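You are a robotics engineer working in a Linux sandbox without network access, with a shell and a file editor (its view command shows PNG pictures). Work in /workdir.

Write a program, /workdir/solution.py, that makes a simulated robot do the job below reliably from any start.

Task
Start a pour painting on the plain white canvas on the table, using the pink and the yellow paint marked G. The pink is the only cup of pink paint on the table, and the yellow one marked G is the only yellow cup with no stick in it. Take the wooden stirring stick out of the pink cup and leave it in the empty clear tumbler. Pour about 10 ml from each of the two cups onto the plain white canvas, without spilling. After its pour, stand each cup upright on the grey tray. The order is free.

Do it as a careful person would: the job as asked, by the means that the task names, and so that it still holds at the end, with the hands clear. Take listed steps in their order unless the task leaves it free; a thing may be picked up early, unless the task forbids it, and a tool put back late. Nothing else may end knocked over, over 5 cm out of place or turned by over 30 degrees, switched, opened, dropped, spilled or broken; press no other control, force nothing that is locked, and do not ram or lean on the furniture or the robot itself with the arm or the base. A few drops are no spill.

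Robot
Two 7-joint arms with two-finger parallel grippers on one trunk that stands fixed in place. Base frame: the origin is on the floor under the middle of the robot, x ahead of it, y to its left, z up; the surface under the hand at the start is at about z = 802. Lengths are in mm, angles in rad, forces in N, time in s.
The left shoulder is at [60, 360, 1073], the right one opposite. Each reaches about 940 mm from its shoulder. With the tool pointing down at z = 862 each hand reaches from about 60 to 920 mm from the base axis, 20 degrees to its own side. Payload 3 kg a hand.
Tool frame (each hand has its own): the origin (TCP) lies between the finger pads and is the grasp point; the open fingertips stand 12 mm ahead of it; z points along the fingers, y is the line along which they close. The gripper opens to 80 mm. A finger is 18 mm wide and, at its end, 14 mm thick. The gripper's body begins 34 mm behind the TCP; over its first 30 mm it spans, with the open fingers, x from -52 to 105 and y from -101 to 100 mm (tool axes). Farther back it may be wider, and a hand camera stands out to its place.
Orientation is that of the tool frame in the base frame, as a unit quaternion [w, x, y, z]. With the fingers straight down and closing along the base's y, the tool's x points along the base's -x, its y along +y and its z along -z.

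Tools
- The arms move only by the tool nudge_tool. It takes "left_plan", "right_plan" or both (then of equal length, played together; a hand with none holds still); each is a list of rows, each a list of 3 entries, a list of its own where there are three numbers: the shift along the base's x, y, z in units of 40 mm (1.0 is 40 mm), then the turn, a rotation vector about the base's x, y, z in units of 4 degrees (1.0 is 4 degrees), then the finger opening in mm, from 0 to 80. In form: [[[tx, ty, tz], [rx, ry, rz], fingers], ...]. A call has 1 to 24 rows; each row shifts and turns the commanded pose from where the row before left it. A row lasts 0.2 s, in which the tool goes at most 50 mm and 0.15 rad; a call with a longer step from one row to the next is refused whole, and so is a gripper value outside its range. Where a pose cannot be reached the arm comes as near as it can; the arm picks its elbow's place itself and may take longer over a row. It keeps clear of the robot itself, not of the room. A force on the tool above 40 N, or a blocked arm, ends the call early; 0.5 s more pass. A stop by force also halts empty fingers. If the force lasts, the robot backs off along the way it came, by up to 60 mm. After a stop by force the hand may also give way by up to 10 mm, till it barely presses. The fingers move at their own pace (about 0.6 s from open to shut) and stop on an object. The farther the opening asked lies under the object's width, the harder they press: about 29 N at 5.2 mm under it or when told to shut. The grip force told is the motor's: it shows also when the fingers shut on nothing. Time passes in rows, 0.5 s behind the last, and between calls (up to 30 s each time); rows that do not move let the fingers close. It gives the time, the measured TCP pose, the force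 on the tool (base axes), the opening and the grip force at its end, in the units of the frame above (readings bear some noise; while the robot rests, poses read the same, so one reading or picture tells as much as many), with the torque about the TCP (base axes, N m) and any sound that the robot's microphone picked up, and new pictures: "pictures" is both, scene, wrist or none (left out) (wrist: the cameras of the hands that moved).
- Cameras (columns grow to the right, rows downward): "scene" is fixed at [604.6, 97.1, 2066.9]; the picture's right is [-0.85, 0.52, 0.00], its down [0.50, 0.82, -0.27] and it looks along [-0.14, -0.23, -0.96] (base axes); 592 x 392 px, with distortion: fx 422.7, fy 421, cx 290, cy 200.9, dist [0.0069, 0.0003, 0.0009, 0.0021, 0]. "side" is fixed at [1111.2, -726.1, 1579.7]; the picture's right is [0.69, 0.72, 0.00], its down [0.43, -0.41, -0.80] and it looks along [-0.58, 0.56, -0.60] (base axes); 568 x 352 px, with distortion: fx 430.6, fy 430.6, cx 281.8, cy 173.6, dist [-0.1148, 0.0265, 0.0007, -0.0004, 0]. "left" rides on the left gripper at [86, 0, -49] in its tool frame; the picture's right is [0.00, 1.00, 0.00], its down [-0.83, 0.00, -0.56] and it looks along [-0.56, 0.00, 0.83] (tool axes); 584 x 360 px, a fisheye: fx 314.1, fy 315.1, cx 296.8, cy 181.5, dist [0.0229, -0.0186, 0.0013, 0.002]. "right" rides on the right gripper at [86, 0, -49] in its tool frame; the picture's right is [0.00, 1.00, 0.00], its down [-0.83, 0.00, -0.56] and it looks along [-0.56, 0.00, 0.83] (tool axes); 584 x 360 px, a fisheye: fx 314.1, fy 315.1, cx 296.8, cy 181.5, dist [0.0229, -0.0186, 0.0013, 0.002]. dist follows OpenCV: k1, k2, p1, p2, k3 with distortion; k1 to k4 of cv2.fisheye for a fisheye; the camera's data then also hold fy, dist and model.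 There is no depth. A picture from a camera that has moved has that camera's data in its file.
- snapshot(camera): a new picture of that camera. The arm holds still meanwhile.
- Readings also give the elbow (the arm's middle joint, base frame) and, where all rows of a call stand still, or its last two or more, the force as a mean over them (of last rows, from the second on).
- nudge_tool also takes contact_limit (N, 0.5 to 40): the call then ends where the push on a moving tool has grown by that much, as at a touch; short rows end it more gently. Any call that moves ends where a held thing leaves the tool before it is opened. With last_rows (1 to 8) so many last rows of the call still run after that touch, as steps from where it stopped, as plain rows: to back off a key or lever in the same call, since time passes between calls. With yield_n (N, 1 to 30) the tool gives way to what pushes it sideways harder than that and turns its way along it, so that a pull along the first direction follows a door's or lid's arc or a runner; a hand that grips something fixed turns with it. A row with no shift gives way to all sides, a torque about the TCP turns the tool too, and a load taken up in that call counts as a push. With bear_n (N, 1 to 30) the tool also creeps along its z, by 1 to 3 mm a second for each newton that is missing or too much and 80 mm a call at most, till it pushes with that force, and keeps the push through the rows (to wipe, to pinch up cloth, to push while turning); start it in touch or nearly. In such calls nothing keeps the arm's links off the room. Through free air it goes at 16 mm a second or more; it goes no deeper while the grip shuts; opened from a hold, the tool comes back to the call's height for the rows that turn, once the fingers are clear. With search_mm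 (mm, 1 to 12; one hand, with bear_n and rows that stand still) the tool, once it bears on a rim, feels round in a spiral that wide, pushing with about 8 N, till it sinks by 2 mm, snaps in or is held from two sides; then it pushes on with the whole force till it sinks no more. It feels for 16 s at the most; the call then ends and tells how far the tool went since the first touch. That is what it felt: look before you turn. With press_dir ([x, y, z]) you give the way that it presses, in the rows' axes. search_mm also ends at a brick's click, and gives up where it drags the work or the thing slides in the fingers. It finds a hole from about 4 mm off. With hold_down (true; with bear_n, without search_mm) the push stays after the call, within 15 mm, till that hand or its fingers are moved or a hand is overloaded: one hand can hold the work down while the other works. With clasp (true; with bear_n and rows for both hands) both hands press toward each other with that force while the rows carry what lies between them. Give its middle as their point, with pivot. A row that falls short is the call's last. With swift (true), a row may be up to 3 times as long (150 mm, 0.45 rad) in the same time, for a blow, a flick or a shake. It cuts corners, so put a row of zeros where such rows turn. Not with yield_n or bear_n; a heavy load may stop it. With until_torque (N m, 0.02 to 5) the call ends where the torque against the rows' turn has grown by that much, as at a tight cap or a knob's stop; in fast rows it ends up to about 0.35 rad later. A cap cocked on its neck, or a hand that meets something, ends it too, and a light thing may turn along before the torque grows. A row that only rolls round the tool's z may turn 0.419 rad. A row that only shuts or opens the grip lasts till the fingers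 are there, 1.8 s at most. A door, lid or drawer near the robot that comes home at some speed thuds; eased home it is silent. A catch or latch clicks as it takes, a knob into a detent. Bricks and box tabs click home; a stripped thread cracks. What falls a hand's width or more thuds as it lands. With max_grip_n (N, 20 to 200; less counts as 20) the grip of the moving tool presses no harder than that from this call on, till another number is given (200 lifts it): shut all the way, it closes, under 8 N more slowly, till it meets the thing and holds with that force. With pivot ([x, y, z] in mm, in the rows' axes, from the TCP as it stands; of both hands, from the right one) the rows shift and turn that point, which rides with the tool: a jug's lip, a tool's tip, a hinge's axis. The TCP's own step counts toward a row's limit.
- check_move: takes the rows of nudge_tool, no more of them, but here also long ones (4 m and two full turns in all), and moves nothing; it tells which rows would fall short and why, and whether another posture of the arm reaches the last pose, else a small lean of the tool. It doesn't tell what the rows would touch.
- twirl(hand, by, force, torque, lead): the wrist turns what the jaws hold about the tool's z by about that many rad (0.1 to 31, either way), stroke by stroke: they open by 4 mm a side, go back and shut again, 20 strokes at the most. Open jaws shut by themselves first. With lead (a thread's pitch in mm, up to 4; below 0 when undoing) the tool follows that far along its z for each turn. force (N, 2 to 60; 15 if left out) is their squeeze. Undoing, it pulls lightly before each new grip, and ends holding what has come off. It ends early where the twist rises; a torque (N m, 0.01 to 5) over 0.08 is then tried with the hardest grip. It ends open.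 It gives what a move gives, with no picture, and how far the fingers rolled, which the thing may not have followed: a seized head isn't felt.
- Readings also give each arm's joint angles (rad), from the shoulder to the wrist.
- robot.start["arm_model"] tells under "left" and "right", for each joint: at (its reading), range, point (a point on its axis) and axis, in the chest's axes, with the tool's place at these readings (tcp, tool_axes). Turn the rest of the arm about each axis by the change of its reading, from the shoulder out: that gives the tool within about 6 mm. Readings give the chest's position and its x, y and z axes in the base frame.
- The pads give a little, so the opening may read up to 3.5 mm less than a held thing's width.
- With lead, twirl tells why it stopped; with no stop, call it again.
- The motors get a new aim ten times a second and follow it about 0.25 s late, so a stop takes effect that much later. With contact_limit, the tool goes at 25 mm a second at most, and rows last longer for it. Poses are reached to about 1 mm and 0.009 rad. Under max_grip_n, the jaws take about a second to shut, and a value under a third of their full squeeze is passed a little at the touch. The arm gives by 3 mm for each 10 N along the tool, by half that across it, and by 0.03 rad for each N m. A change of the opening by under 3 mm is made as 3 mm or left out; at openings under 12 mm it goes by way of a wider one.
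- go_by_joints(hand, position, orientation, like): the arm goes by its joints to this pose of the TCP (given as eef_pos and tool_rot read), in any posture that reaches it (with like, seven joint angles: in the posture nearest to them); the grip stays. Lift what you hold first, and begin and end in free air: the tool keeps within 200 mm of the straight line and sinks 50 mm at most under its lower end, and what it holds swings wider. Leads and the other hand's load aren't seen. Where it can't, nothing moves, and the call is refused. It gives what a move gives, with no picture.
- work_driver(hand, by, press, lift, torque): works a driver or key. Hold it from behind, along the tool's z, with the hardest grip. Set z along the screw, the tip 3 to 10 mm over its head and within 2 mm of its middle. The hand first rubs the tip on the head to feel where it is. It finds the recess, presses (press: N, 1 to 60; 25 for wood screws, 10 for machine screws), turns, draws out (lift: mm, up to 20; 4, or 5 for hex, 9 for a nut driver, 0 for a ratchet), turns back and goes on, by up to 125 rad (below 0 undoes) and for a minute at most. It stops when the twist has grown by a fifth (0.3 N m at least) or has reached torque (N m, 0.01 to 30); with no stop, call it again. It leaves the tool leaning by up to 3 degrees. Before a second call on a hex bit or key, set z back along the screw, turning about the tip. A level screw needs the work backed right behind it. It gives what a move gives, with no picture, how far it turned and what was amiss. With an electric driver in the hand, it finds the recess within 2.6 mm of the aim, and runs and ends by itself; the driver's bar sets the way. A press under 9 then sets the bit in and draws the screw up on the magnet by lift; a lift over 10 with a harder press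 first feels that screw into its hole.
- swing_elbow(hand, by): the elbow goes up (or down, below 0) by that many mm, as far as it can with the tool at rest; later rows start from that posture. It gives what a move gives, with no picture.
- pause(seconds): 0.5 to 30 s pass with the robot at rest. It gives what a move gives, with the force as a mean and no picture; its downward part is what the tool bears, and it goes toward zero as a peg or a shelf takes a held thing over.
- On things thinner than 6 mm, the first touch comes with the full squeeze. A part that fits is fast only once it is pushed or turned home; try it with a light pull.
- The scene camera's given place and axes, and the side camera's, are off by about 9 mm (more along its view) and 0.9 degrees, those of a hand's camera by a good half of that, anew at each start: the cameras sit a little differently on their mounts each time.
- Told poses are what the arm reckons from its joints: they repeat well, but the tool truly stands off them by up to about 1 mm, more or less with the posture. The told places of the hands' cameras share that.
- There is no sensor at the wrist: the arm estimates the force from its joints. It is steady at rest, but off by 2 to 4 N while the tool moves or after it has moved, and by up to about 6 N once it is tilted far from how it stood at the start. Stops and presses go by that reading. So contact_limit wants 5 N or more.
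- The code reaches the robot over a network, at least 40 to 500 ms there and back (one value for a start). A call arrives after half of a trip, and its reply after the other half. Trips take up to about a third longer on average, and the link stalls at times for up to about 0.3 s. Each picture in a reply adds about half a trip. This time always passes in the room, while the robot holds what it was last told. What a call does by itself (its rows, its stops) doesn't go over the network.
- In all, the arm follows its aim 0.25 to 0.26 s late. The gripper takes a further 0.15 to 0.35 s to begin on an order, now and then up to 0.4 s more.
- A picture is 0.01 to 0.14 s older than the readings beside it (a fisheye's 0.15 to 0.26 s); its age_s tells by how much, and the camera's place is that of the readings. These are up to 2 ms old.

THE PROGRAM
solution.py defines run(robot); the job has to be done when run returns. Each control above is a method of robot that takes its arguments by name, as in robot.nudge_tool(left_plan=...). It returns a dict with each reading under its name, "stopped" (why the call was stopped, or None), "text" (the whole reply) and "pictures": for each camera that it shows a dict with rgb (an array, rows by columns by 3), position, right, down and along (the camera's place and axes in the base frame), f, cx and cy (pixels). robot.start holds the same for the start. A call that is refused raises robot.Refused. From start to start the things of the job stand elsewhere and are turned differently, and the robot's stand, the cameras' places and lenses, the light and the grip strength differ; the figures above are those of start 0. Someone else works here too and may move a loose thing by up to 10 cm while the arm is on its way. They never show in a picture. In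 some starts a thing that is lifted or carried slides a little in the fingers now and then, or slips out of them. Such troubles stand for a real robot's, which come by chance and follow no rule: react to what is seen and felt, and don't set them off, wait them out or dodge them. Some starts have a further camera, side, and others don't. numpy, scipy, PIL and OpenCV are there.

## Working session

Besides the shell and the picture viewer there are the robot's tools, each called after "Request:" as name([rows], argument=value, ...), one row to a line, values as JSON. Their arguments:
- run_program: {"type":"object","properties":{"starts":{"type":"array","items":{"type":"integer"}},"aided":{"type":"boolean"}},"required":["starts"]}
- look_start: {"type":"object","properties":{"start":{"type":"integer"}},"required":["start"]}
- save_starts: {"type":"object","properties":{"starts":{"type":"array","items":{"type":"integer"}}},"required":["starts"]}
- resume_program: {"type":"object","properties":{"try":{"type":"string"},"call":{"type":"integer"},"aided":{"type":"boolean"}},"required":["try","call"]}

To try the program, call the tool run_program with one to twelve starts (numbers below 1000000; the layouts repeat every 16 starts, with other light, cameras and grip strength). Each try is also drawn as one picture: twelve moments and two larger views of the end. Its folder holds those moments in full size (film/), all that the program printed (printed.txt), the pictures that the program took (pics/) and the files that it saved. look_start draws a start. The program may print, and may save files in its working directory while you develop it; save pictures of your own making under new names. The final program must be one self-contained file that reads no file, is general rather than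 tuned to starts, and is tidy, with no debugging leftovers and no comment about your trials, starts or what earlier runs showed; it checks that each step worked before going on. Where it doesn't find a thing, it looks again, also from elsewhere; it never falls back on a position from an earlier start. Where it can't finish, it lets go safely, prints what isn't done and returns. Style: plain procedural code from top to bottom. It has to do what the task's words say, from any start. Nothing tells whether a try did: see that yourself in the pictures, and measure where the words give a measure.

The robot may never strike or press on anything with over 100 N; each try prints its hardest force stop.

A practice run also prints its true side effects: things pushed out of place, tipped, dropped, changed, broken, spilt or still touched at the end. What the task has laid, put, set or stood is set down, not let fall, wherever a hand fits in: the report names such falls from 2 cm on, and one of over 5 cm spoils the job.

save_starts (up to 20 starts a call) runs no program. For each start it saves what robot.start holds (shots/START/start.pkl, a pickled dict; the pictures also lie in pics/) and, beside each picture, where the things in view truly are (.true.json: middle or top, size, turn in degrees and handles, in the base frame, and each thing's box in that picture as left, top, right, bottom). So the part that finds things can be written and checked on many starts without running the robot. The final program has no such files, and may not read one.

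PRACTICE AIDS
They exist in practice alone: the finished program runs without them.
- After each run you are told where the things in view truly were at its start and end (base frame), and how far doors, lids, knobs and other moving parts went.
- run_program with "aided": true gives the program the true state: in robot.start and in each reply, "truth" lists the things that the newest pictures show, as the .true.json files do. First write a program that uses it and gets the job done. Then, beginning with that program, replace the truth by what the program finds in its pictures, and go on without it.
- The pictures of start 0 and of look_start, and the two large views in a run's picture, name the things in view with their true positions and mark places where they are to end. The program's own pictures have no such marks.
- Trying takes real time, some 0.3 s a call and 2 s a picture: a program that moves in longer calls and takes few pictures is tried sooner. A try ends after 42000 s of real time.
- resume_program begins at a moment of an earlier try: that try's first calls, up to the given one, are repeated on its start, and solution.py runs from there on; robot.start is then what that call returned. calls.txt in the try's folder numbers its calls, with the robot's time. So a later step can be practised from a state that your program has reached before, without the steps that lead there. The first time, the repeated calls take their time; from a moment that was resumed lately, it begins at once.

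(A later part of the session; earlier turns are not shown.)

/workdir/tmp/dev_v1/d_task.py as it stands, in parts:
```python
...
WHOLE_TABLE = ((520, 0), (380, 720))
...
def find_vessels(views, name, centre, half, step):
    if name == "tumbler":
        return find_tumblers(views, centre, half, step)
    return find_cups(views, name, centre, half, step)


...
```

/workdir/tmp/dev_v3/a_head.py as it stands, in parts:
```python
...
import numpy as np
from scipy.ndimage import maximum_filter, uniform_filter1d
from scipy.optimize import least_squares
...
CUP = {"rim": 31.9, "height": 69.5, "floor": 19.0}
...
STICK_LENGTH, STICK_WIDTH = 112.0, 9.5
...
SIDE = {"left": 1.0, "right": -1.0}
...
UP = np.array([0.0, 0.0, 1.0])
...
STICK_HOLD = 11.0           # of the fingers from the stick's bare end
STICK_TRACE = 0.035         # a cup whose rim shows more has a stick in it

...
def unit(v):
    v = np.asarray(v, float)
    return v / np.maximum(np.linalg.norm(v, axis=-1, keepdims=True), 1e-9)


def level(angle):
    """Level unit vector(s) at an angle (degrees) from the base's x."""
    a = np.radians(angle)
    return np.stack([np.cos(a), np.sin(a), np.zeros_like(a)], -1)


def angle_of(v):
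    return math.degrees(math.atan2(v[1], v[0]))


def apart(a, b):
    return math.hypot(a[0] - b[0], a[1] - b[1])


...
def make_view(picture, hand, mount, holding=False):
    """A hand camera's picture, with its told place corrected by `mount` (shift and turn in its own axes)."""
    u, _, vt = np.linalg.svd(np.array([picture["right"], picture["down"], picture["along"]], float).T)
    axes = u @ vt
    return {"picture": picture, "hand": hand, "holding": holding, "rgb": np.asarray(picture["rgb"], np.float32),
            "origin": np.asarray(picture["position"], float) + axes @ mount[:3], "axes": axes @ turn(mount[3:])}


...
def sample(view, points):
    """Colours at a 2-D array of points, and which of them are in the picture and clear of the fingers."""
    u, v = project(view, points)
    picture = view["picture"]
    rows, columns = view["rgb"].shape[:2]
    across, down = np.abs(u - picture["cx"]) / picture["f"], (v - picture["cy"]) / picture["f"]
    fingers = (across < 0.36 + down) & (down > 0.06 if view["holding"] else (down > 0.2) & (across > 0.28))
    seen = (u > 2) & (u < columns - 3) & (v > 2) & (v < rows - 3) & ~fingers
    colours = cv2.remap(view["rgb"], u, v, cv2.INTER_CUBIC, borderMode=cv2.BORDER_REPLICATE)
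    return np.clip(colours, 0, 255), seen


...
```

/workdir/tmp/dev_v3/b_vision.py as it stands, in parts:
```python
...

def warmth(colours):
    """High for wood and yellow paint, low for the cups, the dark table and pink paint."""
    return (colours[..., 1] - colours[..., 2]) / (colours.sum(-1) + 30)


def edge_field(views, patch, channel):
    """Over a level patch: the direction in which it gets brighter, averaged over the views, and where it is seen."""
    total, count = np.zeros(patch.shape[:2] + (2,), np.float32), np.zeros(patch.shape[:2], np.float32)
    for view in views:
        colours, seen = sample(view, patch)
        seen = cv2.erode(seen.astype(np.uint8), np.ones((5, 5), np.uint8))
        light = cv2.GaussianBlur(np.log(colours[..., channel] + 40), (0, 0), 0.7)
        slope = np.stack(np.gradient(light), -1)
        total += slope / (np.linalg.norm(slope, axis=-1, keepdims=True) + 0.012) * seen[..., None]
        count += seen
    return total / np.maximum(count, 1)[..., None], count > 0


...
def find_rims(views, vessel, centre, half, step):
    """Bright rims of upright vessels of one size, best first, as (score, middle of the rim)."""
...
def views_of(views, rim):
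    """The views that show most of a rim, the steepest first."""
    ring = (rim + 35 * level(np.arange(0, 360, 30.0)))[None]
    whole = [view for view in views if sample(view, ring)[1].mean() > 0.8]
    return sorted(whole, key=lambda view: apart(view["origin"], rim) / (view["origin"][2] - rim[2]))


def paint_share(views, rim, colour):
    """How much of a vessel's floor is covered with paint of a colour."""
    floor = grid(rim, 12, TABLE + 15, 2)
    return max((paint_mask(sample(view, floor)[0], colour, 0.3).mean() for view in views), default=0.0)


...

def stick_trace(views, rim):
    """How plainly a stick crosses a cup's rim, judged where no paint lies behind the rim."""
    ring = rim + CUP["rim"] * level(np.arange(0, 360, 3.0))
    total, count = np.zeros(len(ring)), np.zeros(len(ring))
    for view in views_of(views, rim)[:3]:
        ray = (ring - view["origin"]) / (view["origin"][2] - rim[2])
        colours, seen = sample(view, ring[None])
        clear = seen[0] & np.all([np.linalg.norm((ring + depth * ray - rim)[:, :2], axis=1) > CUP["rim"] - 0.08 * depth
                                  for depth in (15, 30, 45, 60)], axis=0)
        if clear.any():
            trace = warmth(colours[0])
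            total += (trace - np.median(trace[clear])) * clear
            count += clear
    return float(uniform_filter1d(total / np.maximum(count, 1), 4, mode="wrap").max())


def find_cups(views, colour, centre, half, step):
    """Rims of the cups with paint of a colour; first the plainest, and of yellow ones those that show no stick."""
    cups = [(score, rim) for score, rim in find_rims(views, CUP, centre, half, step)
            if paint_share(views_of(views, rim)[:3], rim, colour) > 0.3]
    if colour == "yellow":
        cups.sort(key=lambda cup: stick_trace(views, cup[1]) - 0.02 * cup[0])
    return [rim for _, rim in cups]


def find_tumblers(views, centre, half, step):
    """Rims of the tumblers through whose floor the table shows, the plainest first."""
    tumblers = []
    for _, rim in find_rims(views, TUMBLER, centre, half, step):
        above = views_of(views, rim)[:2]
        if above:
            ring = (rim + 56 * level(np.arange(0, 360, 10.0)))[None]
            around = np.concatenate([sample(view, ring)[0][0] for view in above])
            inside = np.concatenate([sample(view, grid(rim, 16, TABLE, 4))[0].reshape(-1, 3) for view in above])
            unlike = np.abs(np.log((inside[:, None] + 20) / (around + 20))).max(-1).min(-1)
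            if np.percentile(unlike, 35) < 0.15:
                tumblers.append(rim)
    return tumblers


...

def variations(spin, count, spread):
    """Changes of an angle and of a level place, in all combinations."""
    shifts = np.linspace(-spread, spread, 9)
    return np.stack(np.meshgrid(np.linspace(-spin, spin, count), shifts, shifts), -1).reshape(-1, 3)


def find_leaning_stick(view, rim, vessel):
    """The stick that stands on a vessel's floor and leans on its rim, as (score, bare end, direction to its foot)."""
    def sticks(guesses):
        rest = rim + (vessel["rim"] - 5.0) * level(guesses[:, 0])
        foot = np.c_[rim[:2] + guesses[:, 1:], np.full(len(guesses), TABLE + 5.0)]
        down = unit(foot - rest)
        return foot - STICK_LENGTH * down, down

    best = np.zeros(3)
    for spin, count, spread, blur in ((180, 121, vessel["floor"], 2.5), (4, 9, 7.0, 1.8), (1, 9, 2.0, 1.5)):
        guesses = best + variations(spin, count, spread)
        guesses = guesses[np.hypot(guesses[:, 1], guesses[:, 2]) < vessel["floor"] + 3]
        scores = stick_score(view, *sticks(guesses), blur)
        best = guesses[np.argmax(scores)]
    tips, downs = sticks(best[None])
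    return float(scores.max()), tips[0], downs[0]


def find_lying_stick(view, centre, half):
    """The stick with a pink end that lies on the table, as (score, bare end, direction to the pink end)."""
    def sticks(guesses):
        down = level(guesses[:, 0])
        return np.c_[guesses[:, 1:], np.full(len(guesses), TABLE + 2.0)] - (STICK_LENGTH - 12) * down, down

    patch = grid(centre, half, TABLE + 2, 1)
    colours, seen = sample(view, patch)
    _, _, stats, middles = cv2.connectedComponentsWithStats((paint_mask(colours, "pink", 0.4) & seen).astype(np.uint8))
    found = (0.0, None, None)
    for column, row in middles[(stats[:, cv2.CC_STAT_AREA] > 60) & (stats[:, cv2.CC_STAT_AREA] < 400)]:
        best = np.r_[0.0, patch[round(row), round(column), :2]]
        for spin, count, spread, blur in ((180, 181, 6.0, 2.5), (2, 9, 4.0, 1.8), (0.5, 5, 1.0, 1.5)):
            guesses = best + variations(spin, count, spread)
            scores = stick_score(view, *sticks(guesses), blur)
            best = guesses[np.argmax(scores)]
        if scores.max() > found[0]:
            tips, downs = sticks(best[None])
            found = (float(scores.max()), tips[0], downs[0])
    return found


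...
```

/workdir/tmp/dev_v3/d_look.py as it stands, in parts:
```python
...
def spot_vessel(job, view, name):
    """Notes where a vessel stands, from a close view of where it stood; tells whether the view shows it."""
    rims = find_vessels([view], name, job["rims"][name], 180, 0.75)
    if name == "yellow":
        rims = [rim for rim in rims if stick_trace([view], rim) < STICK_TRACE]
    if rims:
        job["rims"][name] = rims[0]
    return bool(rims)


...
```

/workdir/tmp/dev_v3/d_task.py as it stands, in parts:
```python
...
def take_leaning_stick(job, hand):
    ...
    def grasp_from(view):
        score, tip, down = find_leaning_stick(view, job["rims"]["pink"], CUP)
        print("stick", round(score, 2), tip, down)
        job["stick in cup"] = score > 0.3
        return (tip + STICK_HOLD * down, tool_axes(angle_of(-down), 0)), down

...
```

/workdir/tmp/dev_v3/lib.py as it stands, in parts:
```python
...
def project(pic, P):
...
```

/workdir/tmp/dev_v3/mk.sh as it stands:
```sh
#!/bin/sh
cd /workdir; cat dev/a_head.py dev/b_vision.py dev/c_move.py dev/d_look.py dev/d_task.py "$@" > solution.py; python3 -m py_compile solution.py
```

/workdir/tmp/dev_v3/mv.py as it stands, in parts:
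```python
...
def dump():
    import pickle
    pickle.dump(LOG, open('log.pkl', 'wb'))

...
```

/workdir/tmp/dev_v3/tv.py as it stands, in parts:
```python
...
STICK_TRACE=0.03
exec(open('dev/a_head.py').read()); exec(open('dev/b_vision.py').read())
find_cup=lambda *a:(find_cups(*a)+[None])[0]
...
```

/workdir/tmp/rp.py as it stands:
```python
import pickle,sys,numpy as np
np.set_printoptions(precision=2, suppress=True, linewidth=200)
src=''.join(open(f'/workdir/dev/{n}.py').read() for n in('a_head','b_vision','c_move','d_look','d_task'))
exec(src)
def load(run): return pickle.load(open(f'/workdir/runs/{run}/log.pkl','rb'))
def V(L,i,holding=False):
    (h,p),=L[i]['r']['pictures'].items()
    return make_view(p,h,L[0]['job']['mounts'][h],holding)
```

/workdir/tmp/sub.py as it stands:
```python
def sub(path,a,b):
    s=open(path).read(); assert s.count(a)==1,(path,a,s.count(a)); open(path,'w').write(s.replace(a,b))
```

View /workdir/tmp/m.png

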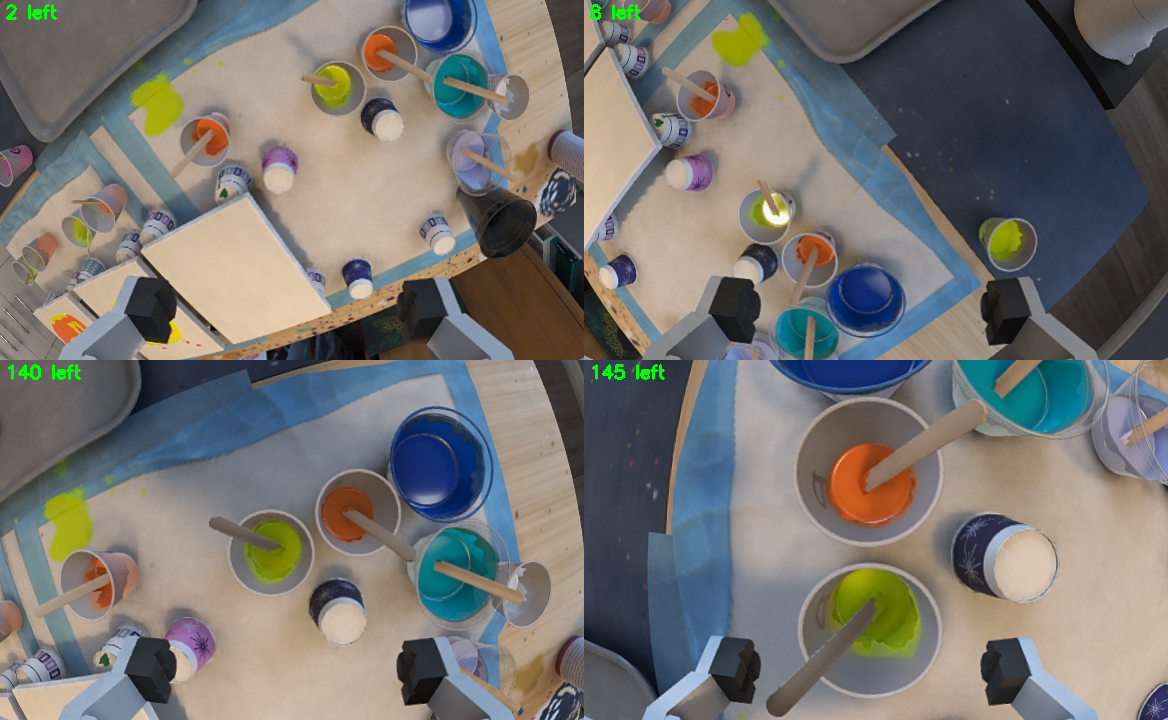

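```bash
cd /workdir
cat > tmp/ds.py <<'EOF'
exec(open('/workdir/tmp/rp.py').read())
import glob,os
base={'yP':(656,258),'yL':(632,-200),'yA':(628,-463),'oG':(631,89),'oP':(647,330),'oL':(631,-131),'oA':(620,-377)}
D=[]
for d in sorted(sum((glob.glob(f'/workdir/runs/{p}*') for p in sys.argv[1:]),[])):
    run=os.path.basename(d); L=load(run); job=L[0]['job']; m=job['mounts']
    sh=np.round((job['canvas'][0][:2]-(842,-7))/50)*50
    cups={k:np.r_[np.add(v,sh),870.5] for k,v in base.items()}
    first=next(e for e in L[1:] if e['rims'])
    cups['G']=first['rims']['yellow'] if run!='014_start21' else np.array([505,471,870.5])
    cups['pink']=first['rims']['pink']
    views=[(0,'start',h,L[0]['r']['pictures'][h]) for h in SIDE]
    for i,e in enumerate(L):
        if e['call']=='snapshot' and not any(w in e['where'] for w in('pour','slab','leave_stick')):
            (h,p),=e['r']['pictures'].items(); views.append((i,e['where'],h,p,e['rims']))
    D.append(dict(run=run,mounts=m,cups=cups,views=views,tumbler=first['rims']['tumbler']))
pickle.dump(D,open('/workdir/tmp/ds.pkl','wb'))
EOF
python3 tmp/ds.py 013 014; nproc
cat > tmp/t2.py <<'EOF'
exec(open('/workdir/tmp/rp.py').read())
D=pickle.load(open('tmp/ds.pkl','rb'))
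# fingers in mount-corrected picture coordinates: mean picture over all runs
acc=[]
a,dn=np.meshgrid(np.arange(-1,1,1/400),np.arange(0,0.6,1/400))
for d in D:
    for v in d['views'][:10]:
        h,p=v[2],v[3]; m=d['mounts'][h]; k=1/(1-m[2]/100)
        u=p['cx']+p['f']*(a*k-m[0]/105-math.radians(m[4])); w=p['cy']+p['f']*(dn*k-m[1]/105+math.radians(m[3]))
        acc.append(cv2.remap(np.array(p['rgb'],np.float32),u.astype('f'),w.astype('f'),cv2.INTER_LINEAR,borderMode=cv2.BORDER_REPLICATE))
im=np.mean(acc,0).astype(np.uint8)[...,::-1].copy()
for x in range(0,800,40): im[:,x]=(0,255,0) if x%200==0 else (0,120,0)
for y in range(0,240,40): im[y]=(0,120,0)
cv2.imwrite('tmp/m.png',im)
EOF
python3 tmp/t2.py
```

```text
2
```

View /workdir/tmp/m.png

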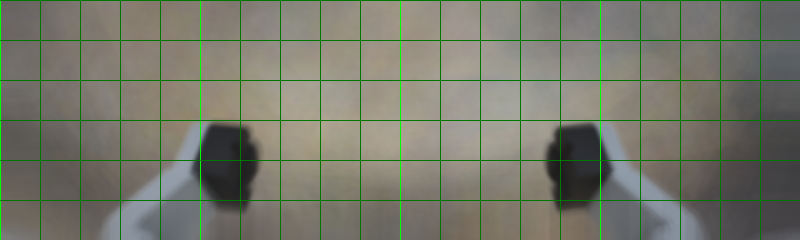

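```bash
cd /workdir && python3 - <<'EOF'
exec(open('tmp/sub.py').read())
sub('dev/a_head.py','''    return {"picture": picture, "hand": hand, "holding": holding, "rgb": np.asarray(picture["rgb"], np.float32),
''','''    return {"picture": picture, "hand": hand, "holding": holding, "rgb": np.asarray(picture["rgb"], np.float32),
            "squint": mount[:2] / 105 + np.radians([mount[4], -mount[3]]),
''')
sub('dev/a_head.py','''    across, down = np.abs(u - picture["cx"]) / picture["f"], (v - picture["cy"]) / picture["f"]
    fingers = (across < 0.36 + down) & (down > 0.06 if view["holding"] else (down > 0.2) & (across > 0.28))
''','''    across = np.abs((u - picture["cx"]) / picture["f"] + view["squint"][0])
    down = (v - picture["cy"]) / picture["f"] + view["squint"][1]
    fingers = (across < 0.27 + down) & (down > 0.08 if view["holding"] else (down > 0.28) & (across > 0.33))
''')
EOF
cat > tmp/t2.py <<'EOF'
exec(open('/workdir/tmp/rp.py').read())
import time,collections
D=pickle.load(open('tmp/ds.pkl','rb'))
old_score=stick_score
def stick_score(view, tips, downs, blur):
    sides = unit(np.cross(downs, UP))
    spine = tips[:, None] + np.arange(5.0, 61.0, 5.0)[:, None] * downs[:, None]
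    lanes = [spine + side * (STICK_WIDTH / 2 + out) * sides[:, None] for out in (-blur, blur) for side in (-1, 1)]
    ends = [(tips + out * downs)[:, None] for out in (blur + 1, -blur)]
    colours, seen = sample(view, np.concatenate(lanes + ends, axis=1))
    shade = np.log(colours + 25)
    shade = 2.5 * shade - 2.0 * shade.mean(-1, keepdims=True)
    inside, outside = shade[:, :24], shade[:, 24:48]
    wood = inside.mean(1, keepdims=True)
    edge = np.tanh(np.linalg.norm(inside - outside, axis=-1) / 0.2) * seen[:, :24]
    even = np.exp(-np.sum((inside - wood) ** 2, -1) / 0.3 ** 2)
    end = np.tanh(np.linalg.norm(shade[:, 48] - shade[:, 49], axis=-1) / 0.2)
    fit = edge * even
    return 0.8 * np.minimum(fit[:, :12], fit[:, 12:]).mean(1) + 0.2 * end * np.minimum(fit[:, 0], fit[:, 12])
new_score=stick_score
if __name__=='__main__':
  R=collections.defaultdict(list)
  for d in D:
    took=min([v[0] for v in d['views'] if 'take_cup' in v[1]]); last=[v[0] for v in d['views'] if v[1].startswith('take_view<take_') and 'stick' in v[1]][0]
    for v in d['views']:
        view=make_view(v[3],v[2],d['mounts'][v[2]])
        cups={k:c for k,c in d['cups'].items() if k[0]!='o'}
        if v[0]>last: cups.pop('pink')
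        if v[0]>=took: cups['pink0']=v[4]['pink']
        if v[0]>=took and d['run']!='014_start21': cups['G']=v[4]['yellow']
        for k,c in cups.items():
            ang=math.degrees(math.atan2(apart(view['origin'],c),view['origin'][2]-c[2]))
            if ang>45 or not views_of([view],c): continue
            s,tip,down=find_leaning_stick(view,c,CUP)
            R[(k,'close' if view['origin'][2]<1110 else 'far','steep' if ang<25 else 'slant')].append((round(s,2),d['run'][9:],v[0],round(angle_of(down))))
  for k in sorted(R):
    r=sorted(R[k]); print(k,len(r),r[:2],r[len(r)//2][0],r[-2:])
EOF
time python3 tmp/t2.py
```

```text
('G', 'close', 'steep') 45 [(0.15, '29', 227, 78), (0.16, '27', 135, -90)] 0.24 [(0.71, '9', 374, 12), (0.79, '22', 140, -11)]
('G', 'far', 'slant') 25 [(0.17, '29', 5, 162), (0.26, '17', 5, -164)] 0.56 [(0.77, '29', 8, 156), (0.78, '24', 8, 142)]
('G', 'far', 'steep') 18 [(0.26, '25', 11, -143), (0.28, '9', 11, -151)] 0.63 [(0.76, '22', 8, -166), (0.76, '29', 11, 148)]
('pink', 'close', 'slant') 4 [(0.91, '22', 16, -17), (0.96, '23', 16, -16)] 0.96 [(0.96, '30', 16, -14), (0.98, '2', 16, -16)]
('pink', 'close', 'steep') 32 [(0.72, '27', 20, -9), (0.74, '29', 20, -12)] 0.93 [(0.98, '27', 24, -10), (0.98, '3', 23, -10)]
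('pink', 'far', 'slant') 17 [(0.63, '24', 0, -61), (0.65, '3', 0, -2)] 0.96 [(0.97, '29', 6, -11), (0.97, '3', 6, -11)]
('pink', 'far', 'steep') 37 [(0.48, '9', 0, 51), (0.79, '2', 0, 4)] 0.92 [(0.97, '0', 9, -11), (0.97, '2', 9, -11)]
('pink0', 'close', 'steep') 48 [(0.19, '2', 44, -86), (0.2, '20', 49, -118)] 0.24 [(0.78, '9', 280, 27), (0.8, '9', 285, 34)]
('yA', 'far', 'slant') 26 [(0.35, '24', 0, -44), (0.41, '17', 0, -117)] 0.58 [(0.8, '28', 9, -75), (0.81, '23', 0, -38)]
('yA', 'far', 'steep') 11 [(0.7, '25', 0, -108), (0.71, '30', 9, -71)] 0.76 [(0.82, '30', 6, -112), (0.88, '27', 6, -118)]
('yL', 'far', 'slant') 42 [(0.22, '9', 2, -83), (0.24, '25', 2, -82)] 0.6 [(0.8, '30', 0, 39), (0.82, '17', 0, 20)]
('yL', 'far', 'steep') 26 [(0.3, '0', 3, -39), (0.31, '22', 3, -22)] 0.68 [(0.8, '0', 9, 61), (0.81, '29', 9, 52)]
('yP', 'close', 'steep') 9 [(0.78, '21', 145, 36), (0.83, '21', 140, 37)] 0.88 [(0.89, '21', 162, 31), (0.9, '21', 184, 31)]
('yP', 'far', 'slant') 23 [(0.49, '9', 0, 36), (0.54, '24', 0, 31)] 0.77 [(0.86, '29', 5, 35), (0.88, '26', 5, 37)]
('yP', 'far', 'steep') 34 [(0.67, '25', 0, 40), (0.67, '3', 8, 31)] 0.79 [(0.86, '9', 5, 31), (0.87, '2', 5, 29)]
real	0m20.569s
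user	0m18.723s
sys	0m3.433s
```

```bash
cd /workdir && cat > tmp/t3.py <<'EOF'
__name__='x'
exec(open('/workdir/tmp/t2.py').read())
ims=[]
for run,i,k in eval(sys.argv[1]):
    d=next(d for d in D if d['run'][9:]==run); v=next(v for v in d['views'] if v[0]==i and (i or v[2]==('left' if k in('G','yP') else 'right')))
    view=make_view(v[3],v[2],d['mounts'][v[2]]); c=v[4]['pink'] if k=='pink0' else v[4]['yellow'] if k=='G' and i>20 else d['cups'][k]
    s,tip,down=find_leaning_stick(view,c,CUP)
    u,w=project(view,c[None]); z=(view['origin'][2]-c[2])/140
    M=np.array([[z,0,140-z*u[0]],[0,z,140-z*w[0]]]); im=cv2.warpAffine(view['rgb'].astype(np.uint8)[...,::-1].copy(),M,(280,280),flags=cv2.INTER_CUBIC)
    for t in (0,30,60):
        for sd in (-1,1):
            a,b=project(view,(tip+t*down+sd*4.75*unit(np.cross(down,UP)))[None]); cv2.circle(im,tuple(int(x) for x in M@[a[0],b[0],1]),1,(0,0,255),-1)
    cv2.putText(im,f'{run} {i} {k} {s:.2f}',(5,15),0,0.5,(0,255,0),1); ims.append(im)
while len(ims)%5: ims.append(ims[0]*0)
cv2.imwrite('tmp/m.png',np.vstack([np.hstack(ims[i:i+5]) for i in range(0,len(ims),5)]))
EOF
python3 tmp/t3.py "[('9',374,'G'),('22',140,'G'),('24',8,'G'),('29',11,'G'),('9',285,'pink0'),('0',3,'yL'),('29',9,'yL'),('27',6,'yA'),('24',0,'yA'),('3',8,'yP')]"
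```

```text
(no output)
```

View /workdir/tmp/m.png

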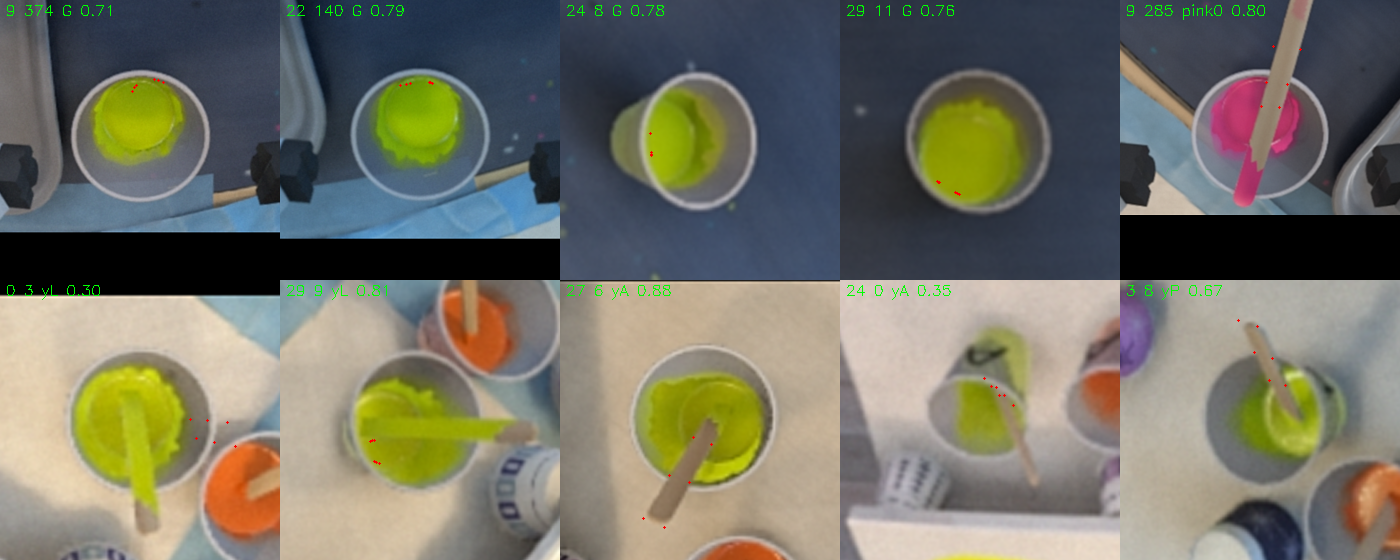

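```bash
cd /workdir && python3 - <<'EOF'
exec(open('tmp/sub.py').read())
s=open('dev/b_vision.py').read()
def cut(s,a,b): return s[:s.index(a)]+s[s.index(b):]
s=cut(s,'def warmth(','def edge_field(')
s=cut(s,'def stick_trace(','def find_tumblers(')
s=s[:s.index('def stick_score(')]+'''def stick_score(view, tips, downs, blur):
    """How well sticks, given by their bare ends and the directions away from those, stand out from their ground."""
    sides = unit(np.cross(downs, UP))[:, None]
    spine = tips[:, None] + np.arange(5.0, 61.0, 5.0)[:, None] * downs[:, None]
    lanes = [spine + side * (STICK_WIDTH / 2 + out) * sides for out in (-blur, blur) for side in (-1, 1)]
    ends = [(tips + out * downs)[:, None] for out in (blur + 0.5, -blur)]
    colours, seen = sample(view, np.concatenate(lanes + ends, axis=1))
    shade = np.log(colours + 25)
    shade -= 0.8 * shade.mean(-1, keepdims=True)        # a change of hue counts for more than a shadow
    left, right, by_left, by_right, end, by_end = np.split(shade, [12, 24, 36, 48, 49], axis=1)

    def unlike(a, b):
        return np.linalg.norm(a - b, axis=-1)

    edges = np.minimum(unlike(left, by_left), unlike(right, by_right)) - unlike(left, right)
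    edges = np.tanh(np.clip(edges, 0, None) / 0.08) * seen[:, :12]
    cut = np.tanh((unlike(end, by_end) - unlike(end, left[:, :1]))[:, 0] / 0.08)
    broadside = np.linalg.norm(np.cross(downs, unit(tips - view["origin"])), axis=-1)
    return edges.mean(1) * (0.7 + 0.3 * cut) * np.minimum(broadside / 0.35, 1.0) ** 2


'''+s[s.index('def variations('):]
s=s.replace('def find_leaning_stick(view, rim, vessel):','def find_leaning_stick(views, rim):').replace('''The stick that stands on a vessel's floor''','''The stick that stands on a cup's floor''')
a=s.index('def find_leaning_stick('); b=s.index('def find_lying_stick(')
s=s[:a]+s[a:b].replace('vessel[','CUP[').replace('scores = stick_score(view, *sticks(guesses), blur)','scores = np.mean([stick_score(view, *sticks(guesses), blur) for view in views], axis=0)')+'''def find_cups(views, colour, centre, half, step):
    """Rims of the cups with paint of a colour, the plainest first; of yellow ones only those with no stick."""
    cups = []
    for score, rim in find_rims(views, CUP, centre, half, step):
        above = views_of(views, rim)[:2]
        if paint_share(above, rim, colour) > 0.3:
            stick = find_leaning_stick(above, rim)[0] if colour == "yellow" else 0.0
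            if stick < STICK_SEEN:
                cups.append((stick - 0.2 * score, rim))
    return [rim for _, rim in sorted(cups, key=lambda cup: cup[0])]


'''+s[b:]
open('dev/b_vision.py','w').write(s)
sub('dev/a_head.py','STICK_TRACE = 0.035         # a cup whose rim shows more has a stick in it','STICK_SEEN = 0.3            # the least score of a real stick')
sub('dev/d_look.py','''    if name == "yellow":
        rims = [rim for rim in rims if stick_trace([view], rim) < STICK_TRACE]
''','')
EOF
cat > tmp/t2.py <<'EOF'
exec(open('/workdir/tmp/rp.py').read())
import time,collections
D=pickle.load(open('tmp/ds.pkl','rb'))
if __name__=='__main__':
  R=collections.defaultdict(list); E=[]
  for d in D:
    if d['run']=='013_start9': d['views']=[v for v in d['views'] if v[0]<25 or v[0]>295]
    took=min([v[0] for v in d['views'] if 'take_cup' in v[1]]); last=[v[0] for v in d['views'] if v[1].startswith('take_view<take_') and 'stick' in v[1]][0]
    sv=[make_view(v[3],v[2],d['mounts'][v[2]]) for v in d['views'][:10]]
    for k,c in d['cups'].items():
        vs=views_of(sv,c)[:2]
        s,tip,down=find_leaning_stick(vs,c); R[(k,'survey')].append((round(s,2),d['run'][9:],len(vs),round(angle_of(down))))
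    for v in d['views']:
        view=make_view(v[3],v[2],d['mounts'][v[2]])
        cups={k:c for k,c in d['cups'].items() if k[0]!='o'}
        if v[0]>last: cups.pop('pink')
        if v[0]>=took: cups['pink0']=v[4]['pink']
        if v[0]>=took and d['run']!='014_start21': cups['G']=v[4]['yellow']
        for k,c in cups.items():
            ang=math.degrees(math.atan2(apart(view['origin'],c),view['origin'][2]-c[2]))
            if ang>45 or not views_of([view],c): continue
            s,tip,down=find_leaning_stick([view],c)
            R[(k,'close' if view['origin'][2]<1110 else 'far','steep' if ang<25 else 'slant')].append((round(s,2),d['run'][9:],v[0],round(angle_of(down))))
            if k=='pink' and v[0]==last: E.append(np.r_[tip-(d['cups']['yP']-[656,258,870.5]),angle_of(down),math.degrees(math.acos(-down[2]))])
  for k in sorted(R):
    r=sorted(R[k]); print(k,len(r),r[:2],r[len(r)//2][0],r[-2:])
  print(np.mean(E,0),np.std(E,0),np.ptp(E,axis=0))
EOF
time python3 tmp/t2.py
```

```text
('G', 'close', 'steep') 45 [(0.18, '0', 129, 148), (0.19, '17', 136, -128)] 0.29 [(0.52, '29', 141, -52), (0.56, '30', 139, 92)]
('G', 'far', 'slant') 25 [(0.11, '23', 5, -138), (0.15, '20', 0, 102)] 0.32 [(0.46, '20', 5, -174), (0.48, '28', 0, 38)]
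('G', 'far', 'steep') 18 [(0.2, '17', 11, -173), (0.24, '23', 8, -140)] 0.29 [(0.49, '2', 11, -13), (0.7, '21', 11, 107)]
('G', 'survey') 16 [(0.13, '22', 2, -114), (0.14, '24', 2, 103)] 0.19 [(0.25, '2', 2, -13), (0.35, '21', 2, 107)]
('oA', 'survey') 16 [(0.39, '23', 2, -105), (0.43, '28', 2, -110)] 0.63 [(0.72, '27', 2, -105), (0.77, '25', 2, -113)]
('oG', 'survey') 16 [(0.25, '20', 2, 101), (0.26, '23', 2, 106)] 0.35 [(0.47, '30', 2, 103), (0.48, '26', 2, 101)]
('oL', 'survey') 16 [(0.47, '17', 2, -13), (0.48, '9', 2, -3)] 0.68 [(0.77, '26', 2, -11), (0.84, '30', 2, -13)]
('oP', 'survey') 16 [(0.3, '22', 2, -153), (0.36, '0', 2, -154)] 0.44 [(0.67, '9', 2, -152), (0.71, '25', 2, -152)]
('pink', 'close', 'slant') 4 [(0.89, '22', 16, -18), (0.94, '23', 16, -16)] 0.96 [(0.96, '30', 16, -14), (0.98, '2', 16, -16)]
('pink', 'close', 'steep') 32 [(0.95, '26', 20, -10), (0.95, '28', 20, -10)] 1.0 [(1.0, '30', 24, -11), (1.0, '9', 23, -11)]
('pink', 'far', 'slant') 17 [(0.51, '24', 0, 0), (0.56, '3', 0, -3)] 0.97 [(0.98, '3', 6, -12), (0.99, '23', 6, -11)]
('pink', 'far', 'steep') 37 [(0.45, '2', 0, -8), (0.63, '9', 0, -17)] 0.97 [(0.99, '27', 9, -12), (0.99, '30', 9, -12)]
('pink', 'survey') 16 [(0.65, '2', 2, -13), (0.74, '9', 2, -17)] 0.95 [(0.97, '20', 2, -12), (0.97, '29', 2, -12)]
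('pink0', 'close', 'steep') 45 [(0.1, '21', 135, 46), (0.11, '27', 130, 56)] 0.19 [(0.32, '25', 54, -10), (0.33, '3', 45, 141)]
('yA', 'far', 'slant') 26 [(0.31, '23', 9, -96), (0.32, '29', 0, -51)] 0.55 [(0.71, '21', 0, -126), (0.78, '2', 12, -124)]
('yA', 'far', 'steep') 11 [(0.46, '30', 9, -122), (0.65, '25', 0, -114)] 0.7 [(0.81, '25', 6, -111), (0.81, '27', 6, -107)]
('yA', 'survey') 16 [(0.26, '3', 2, -93), (0.27, '29', 2, -139)] 0.43 [(0.51, '27', 2, -118), (0.7, '25', 2, -111)]
('yL', 'far', 'slant') 42 [(0.28, '2', 0, -97), (0.29, '25', 0, -155)] 0.63 [(0.81, '26', 0, -162), (0.85, '28', 6, -151)]
('yL', 'far', 'steep') 26 [(0.45, '20', 3, -94), (0.47, '21', 3, -146)] 0.65 [(0.78, '9', 3, -161), (0.81, '25', 3, -163)]
('yL', 'survey') 16 [(0.47, '26', 2, -157), (0.49, '28', 2, -157)] 0.59 [(0.73, '30', 2, -149), (0.74, '9', 2, -150)]
('yP', 'close', 'steep') 9 [(0.8, '21', 140, 38), (0.82, '21', 145, 35)] 0.87 [(0.93, '21', 156, 30), (0.93, '21', 167, 29)]
('yP', 'far', 'slant') 23 [(0.28, '27', 0, 31), (0.29, '23', 0, 38)] 0.63 [(0.83, '21', 5, 42), (0.85, '26', 5, 40)]
('yP', 'far', 'steep') 34 [(0.45, '24', 8, 39), (0.57, '21', 8, 48)] 0.84 [(0.9, '9', 5, 40), (0.92, '26', 2, 39)]
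('yP', 'survey') 16 [(0.44, '27', 2, 38), (0.48, '24', 2, 38)] 0.69 [(0.8, '2', 2, 37), (0.82, '30', 2, 36)]
[ 413.99 -261.65  901.55  -10.78   30.09] [5.1  1.19 6.04 0.9  9.32] [16.92  4.81 18.94  3.99 29.58]
real	0m34.425s
user	0m31.350s
sys	0m5.918s
```

```bash
cd /workdir && cp dev/b_vision.py tmp/b_generic.py && cp tmp/dev_v3/b_vision.py dev/b_vision.py && cp tmp/dev_v3/d_look.py dev/d_look.py && sed -i 's/^STICK_SEEN = 0.3 .*/STICK_TRACE = 0.035         # a cup whose rim shows more has a stick in it/' dev/a_head.py && cat > tmp/t2.py <<'EOF'
exec(open('/workdir/tmp/rp.py').read())
import time,collections
from scipy.ndimage import white_tophat
D=pickle.load(open('tmp/ds.pkl','rb'))
def feats(views,rim):
    ring=rim+(CUP['rim']+np.arange(-1.5,1.6,0.75))[:,None,None]*level(np.arange(0,360,2.0))
    out=[]
    for view in views:
        c,seen=sample(view,ring); sh=np.log(c+20); ok=seen.all(0)
        b=sh[...,2].max(0); m=sh.mean(0)
        best=np.take_along_axis(sh,sh[...,2].argmax(0)[None,:,None],0)[0]
        f=[-b, best[:,0]-best[:,2], best[:,0]-best[:,2]*1.5, best[:,0]-best[:,2]*2]
        out.append([white_tophat(uniform_filter1d(x,3,mode='wrap'),17,mode='wrap')*ok for x in f])
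    return uniform_filter1d(np.mean(out,0),3,axis=1,mode='wrap').max(1)
if __name__=='__main__':
  R=collections.defaultdict(list)
  for d in D:
    if d['run']=='013_start9': d['views']=[v for v in d['views'] if v[0]<25 or v[0]>295]
    took=min([v[0] for v in d['views'] if 'take_cup' in v[1]]); last=[v[0] for v in d['views'] if v[1].startswith('take_view<take_') and 'stick' in v[1]][0]
    sv=[make_view(v[3],v[2],d['mounts'][v[2]]) for v in d['views'][:10]]
    for k,c in d['cups'].items():
        if k[0]!='o': R[(k,'survey')].append(feats(views_of(sv,c)[:2],c))
    for v in d['views']:
        view=make_view(v[3],v[2],d['mounts'][v[2]])
        cups={k:c for k,c in d['cups'].items()}
        if v[0]>last: cups.pop('pink')
        if v[0]>=took: cups['pink0']=v[4]['pink']
        if v[0]>=took and d['run']!='014_start21': cups['G']=v[4]['yellow']
        for k,c in cups.items():
            ang=math.degrees(math.atan2(apart(view['origin'],c),view['origin'][2]-c[2]))
            close=view['origin'][2]<1110
            if ang>30 or not views_of([view],c) or (k[0]=='o' and not close): continue
            f=find_rims([view],CUP,c,45,0.75)
            if f: R[(k if k[0]!='o' else 'o','close' if close else 'far')].append(feats([view],f[0][1]))
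  for k in sorted(R):
    r=np.array(R[k]); print(f'{str(k):22s}',len(r),' | '.join(f'{a:.2f} {b:.2f} {c:.2f}' for a,b,c in zip(r.min(0),np.median(r,0),r.max(0))))
EOF
time python3 tmp/t2.py
```

```text
('G', 'close')         45 0.01 0.03 0.05 | 0.01 0.02 0.08 | 0.01 0.03 0.10 | 0.02 0.04 0.11
('G', 'far')           24 0.05 0.07 0.12 | 0.02 0.04 0.12 | 0.03 0.06 0.14 | 0.04 0.09 0.20
('G', 'survey')        16 0.03 0.06 0.11 | 0.02 0.04 0.06 | 0.02 0.05 0.08 | 0.03 0.07 0.12
('o', 'close')         9 0.37 0.38 0.43 | 0.10 0.13 0.18 | 0.31 0.34 0.37 | 0.49 0.54 0.56
('pink', 'close')      32 0.36 0.53 0.84 | 0.30 0.41 0.50 | 0.57 0.67 0.84 | 0.76 0.95 1.26
('pink', 'far')        39 0.19 0.39 0.64 | 0.29 0.47 0.55 | 0.39 0.67 0.87 | 0.49 0.86 1.19
('pink', 'survey')     16 0.19 0.39 0.60 | 0.35 0.47 0.51 | 0.44 0.66 0.81 | 0.54 0.87 1.11
('pink0', 'close')     45 0.02 0.04 0.06 | 0.01 0.03 0.05 | 0.02 0.04 0.08 | 0.03 0.05 0.10
('yA', 'far')          23 0.19 0.38 0.55 | 0.09 0.15 0.22 | 0.18 0.33 0.49 | 0.27 0.51 0.76
('yA', 'survey')       16 0.12 0.27 0.39 | 0.06 0.11 0.17 | 0.12 0.26 0.36 | 0.18 0.38 0.56
('yL', 'far')          34 1.47 1.91 2.17 | 1.34 1.79 2.02 | 2.08 2.77 3.10 | 2.82 3.75 4.19
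('yL', 'survey')       16 1.65 1.83 2.05 | 1.49 1.65 1.88 | 2.31 2.56 2.89 | 3.14 3.47 3.92
('yP', 'close')        9 0.55 0.67 0.68 | 0.11 0.17 0.19 | 0.38 0.52 0.53 | 0.65 0.85 0.87
('yP', 'far')          44 0.12 0.32 0.52 | 0.08 0.26 0.34 | 0.11 0.43 0.61 | 0.16 0.60 0.87
('yP', 'survey')       16 0.22 0.30 0.42 | 0.18 0.23 0.32 | 0.29 0.41 0.52 | 0.40 0.57 0.73
real	0m2.191s
user	0m2.063s
sys	0m0.311s
```

```bash
cd /workdir && python3 - <<'EOF'
exec(open('tmp/sub.py').read())
s=open('dev/b_vision.py').read()
s=s[:s.index('def stick_trace(')]+'''def stick_trace(views, rim):
    """How plainly a stick crosses a cup's rim: the deepest narrow gap in the rim's white."""
    rings = rim + (CUP["rim"] + np.arange(-1.5, 1.6, 0.75))[:, None, None] * level(np.arange(0, 360, 2.0))
    gaps = []
    for view in views:
        colours, seen = sample(view, rings)
        dark = uniform_filter1d(-np.log(colours[..., 2].max(0) + 20), 3, mode="wrap")
        gaps.append(white_tophat(dark, 17, mode="wrap") * seen.all(0))
    return float(uniform_filter1d(np.mean(gaps, axis=0), 3, mode="wrap").max())


def find_cups(views, colour, centre, half, step):
    """Rims of the cups with paint of a colour, the plainest first; of yellow ones only those that show no stick."""
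    cups = []
    for score, rim in find_rims(views, CUP, centre, half, step):
        above = views_of(views, rim)[:3]
        if paint_share(above, rim, colour) > 0.3:
            trace = stick_trace(above[:2], rim) if colour == "yellow" else 0.0
            if trace < STICK_TRACE:
                cups.append((score - 3 * trace, rim))
    return [rim for _, rim in sorted(cups, key=lambda cup: -cup[0])]


'''+s[s.index('def find_tumblers('):]
open('dev/b_vision.py','w').write(s)
sub('dev/a_head.py','STICK_TRACE = 0.035 ','STICK_TRACE = 0.17  ')
sub('dev/a_head.py','maximum_filter, uniform_filter1d','maximum_filter, uniform_filter1d, white_tophat')
sub('dev/d_task.py','''        job["stick in cup"] = score > 0.3
''','''        job["stick in cup"] = stick_trace([view], job["rims"]["pink"]) > STICK_TRACE
''')
EOF
cat > tmp/t4.py <<'EOF'
exec(open('/workdir/tmp/rp.py').read())
D=pickle.load(open('tmp/ds.pkl','rb'))
d=D[0]; sv=[make_view(v[3],v[2],d['mounts'][v[2]]) for v in d['views'][2:10]]
print('best view angle'); print('     ',' '.join(f'{y:3d}' for y in range(0,751,50)))
for x in range(150,801,50):
    row=[]
    for y in range(0,751,50):
        c=np.array([x,y,870.5]); vs=views_of(sv,c)
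        row.append(f"{math.degrees(math.atan2(apart(vs[0]['origin'],c),vs[0]['origin'][2]-c[2])):3.0f}" if vs else '  -')
    print(x,' ',' '.join(row))
for d in D:
    sv=[make_view(v[3],v[2],d['mounts'][v[2]]) for v in d['views'][:10]]
    out=[]
    for n,t in (('pink',d['cups']['pink']),('yellow',d['cups']['G']),('tumbler',d['tumbler'])):
        r=find_vessels(sv,n,*WHOLE_TABLE,1.5); out.append((n,[round(apart(x,t)) for x in r]))
    print(d['run'],out)
EOF
python3 tmp/t4.py
```

```text
best view angle
        0  50 100 150 200 250 300 350 400 450 500 550 600 650 700 750
150    64  63  54   -   -   -   -   -  52   -   -   -   -   -   -  52
200    47  44  41  38   -   -   -  47  48  49  36  39  42  45  48  51
250    45  42  38  34  31  27  25  25  26  28  32  35  39  43  46  49
300    44  40  36  31  27  22  19  18  20  23  28  32  37  41  45  48
350    43  38  34  29  23  17  13  11  14  19  24  30  35  39  44  47
400    42  38  33  27  21  14   8   4   9  16  22  28  34  39  43  47
450    41  38  33  27  21  14   8   4   9  16  22  28  34  39  43  47
500    38  33  34  25  18  13  11  11  14  19  24  30  35  39  44  47
550    36  31  25  23  16   8   3  10  16  25   -   -   -  41  45  48
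600    34  29  23  16   9   9   6  11   7  25   -   -   -   -  46  49
650    34  29  22  15   8   3  10  10   2  28  33   -   -   -   -  51
700    35  30  24  18  13  11  14  15  12  15  65   -   -   -   -   -
750    37  33  28  23  20  19  20  22  20  22  39  43  68  69   -   -
800    40  36  32  29  26  26  27  29  28  29  41  45  68  69  70  71
013_start0 [('pink', [0]), ('yellow', [0]), ('tumbler', [0])]
013_start2 [('pink', [0]), ('yellow', [2]), ('tumbler', [0, 844])]
013_start3 [('pink', [0]), ('yellow', [0, 808]), ('tumbler', [0])]
013_start9 [('pink', [0]), ('yellow', [0]), ('tumbler', [0, 849])]
014_start17 [('pink', [0]), ('yellow', [0]), ('tumbler', [0])]
014_start20 [('pink', [0]), ('yellow', [0]), ('tumbler', [0])]
014_start21 [('pink', [0]), ('yellow', [2]), ('tumbler', [0])]
014_start22 [('pink', [0]), ('yellow', [0, 752]), ('tumbler', [0])]
014_start23 [('pink', [0]), ('yellow', [0]), ('tumbler', [0])]
014_start24 [('pink', [0]), ('yellow', [0]), ('tumbler', [0, 916])]
014_start25 [('pink', [2]), ('yellow', [0]), ('tumbler', [0, 849])]
014_start26 [('pink', [0]), ('yellow', [0]), ('tumbler', [0])]
014_start27 [('pink', [2]), ('yellow', [0]), ('tumbler', [0, 914])]
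014_start28 [('pink', [0]), ('yellow', [0]), ('tumbler', [0])]
014_start29 [('pink', [0]), ('yellow', [0]), ('tumbler', [0])]
014_start30 [('pink', [0]), ('yellow', [0]), ('tumbler', [0, 861])]
```

```bash
cd /workdir && cat > tmp/slip.py <<'EOF'
exec(open('/workdir/tmp/rp.py').read())
import glob,os
ims=[]
for d in sorted(sum((glob.glob(f'/workdir/runs/{p}*') for p in sys.argv[1:]),[])):
    run=os.path.basename(d); L=load(run); out=[]
    for h in ('right','left'):
        a=[i for i,e in enumerate(L) if e['call']=='snapshot' and e['args']['camera']==h and e['where'].startswith('take_view<take_cup')]
        b=[i for i,e in enumerate(L) if e['call']=='snapshot' and e['args']['camera']==h and 'spot_slab<stand_cup' in e['where'] and L[i-1]['r'][h+'_grip_width']<70]
        if not a or not b: continue
        def rimrow(i):
            p=L[i]['r']['pictures'][h]; im=np.array(p['rgb'],np.float32); return cv2.GaussianBlur(np.log(im[...,2]+20),(0,0),1)
        A,B=rimrow(a[-1]),rimrow(b[-1])
        r=cv2.matchTemplate(B[190:360,200:390],A[235:330,235:355],cv2.TM_CCOEFF_NORMED); y,x=np.unravel_index(r.argmax(),r.shape)
        out.append((h,int(x-35),int(y-45),round(float(r.max()),2),L[a[-1]-1]['r'][h+'_grip_width'],L[b[-1]-1]['r'][h+'_grip_width']))
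    snd=[(i,l) for i,e in enumerate(L) for l in e['r'].get('text','').split('\n') if 'sound' in l.lower() or 'heard' in l.lower()]
    st=[(i,e['where'].split('<')[1]) for i,e in enumerate(L) if e['r'].get('stopped')]
    dt=np.median([L[i]['r']['clock']-L[i-1]['r']['clock']-0.7 for i in range(1,len(L)) if L[i]['call']==L[i-1]['call']=='nudge_tool' and L[i]['where'].startswith('take_view')])
    print(run,out,round(dt,2),snd,st)
EOF
python3 tmp/slip.py 014 | cut -c1-330
```

```text
014_start17 [('right', -1, 0, 0.69, 49.1, 49.1), ('left', -1, 0, 0.96, 49.1, 49.0)] 0.2 [] [(125, 'set_down'), (221, 'set_down')]
014_start20 [('right', -1, -1, 0.75, 48.6, 48.4), ('left', 0, 0, 0.95, 49.2, 49.2)] 0.3 [] [(124, 'set_down'), (220, 'set_down')]
014_start21 [('right', -3, -2, 0.71, 49.2, 49.2)] 0.2 [] [(129, 'set_down'), (147, 'take_cup'), (158, 'take_cup'), (169, 'take_cup'), (180, 'take_cup')]
014_start22 [('right', -1, 0, 0.62, 49.0, 49.0), ('left', 1, 1, 0.94, 49.9, 50.5)] 0.2 [] [(124, 'set_down'), (220, 'set_down')]
014_start23 [('right', 0, -4, 0.52, 49.2, 49.2), ('left', -1, 1, 0.96, 50.4, 50.1)] 0.5 [] [(38, 'set_down'), (124, 'set_down'), (220, 'set_down')]
014_start24 [('right', 0, 0, 0.47, 49.2, 49.0), ('left', 0, 0, 0.92, 49.5, 49.5)] 0.4 [] [(125, 'set_down'), (221, 'set_down')]
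014_start25 [('right', -2, 0, 0.38, 49.8, 49.8), ('left', 0, 0, 0.96, 50.2, 50.0)] 0.1 [] [(124, 'set_down'), (220, 'set_down')]
014_start26 [('right', 0, 0, 0.75, 49.0, 48.7), ('left', 0, 0, 0.91, 49.3, 49.3)] 0.2 [] [(125, 'set_down'), (216, 'set_down')]
014_start27 [('right', 0, -1, 0.81, 50.3, 50.2), ('left', -3, -5, 0.95, 50.3, 49.7)] 0.3 [] [(38, 'set_down'), (124, 'set_down'), (215, 'set_down')]
014_start28 [('right', -1, -1, 0.51, 49.5, 49.5), ('left', 0, -1, 0.94, 49.8, 49.5)] 0.2 [] [(38, 'set_down'), (125, 'set_down'), (221, 'set_down')]
014_start29 [('right', -1, 0, 0.68, 48.6, 48.6), ('left', 0, 0, 0.96, 49.0, 49.0)] 0.4 [] [(125, 'set_down'), (221, 'set_down')]
014_start30 [('right', -1, 0, 0.47, 50.0, 49.8), ('left', 0, 0, 0.94, 50.0, 50.0)] 0.2 [] [(123, 'set_down'), (219, 'set_down')]
```

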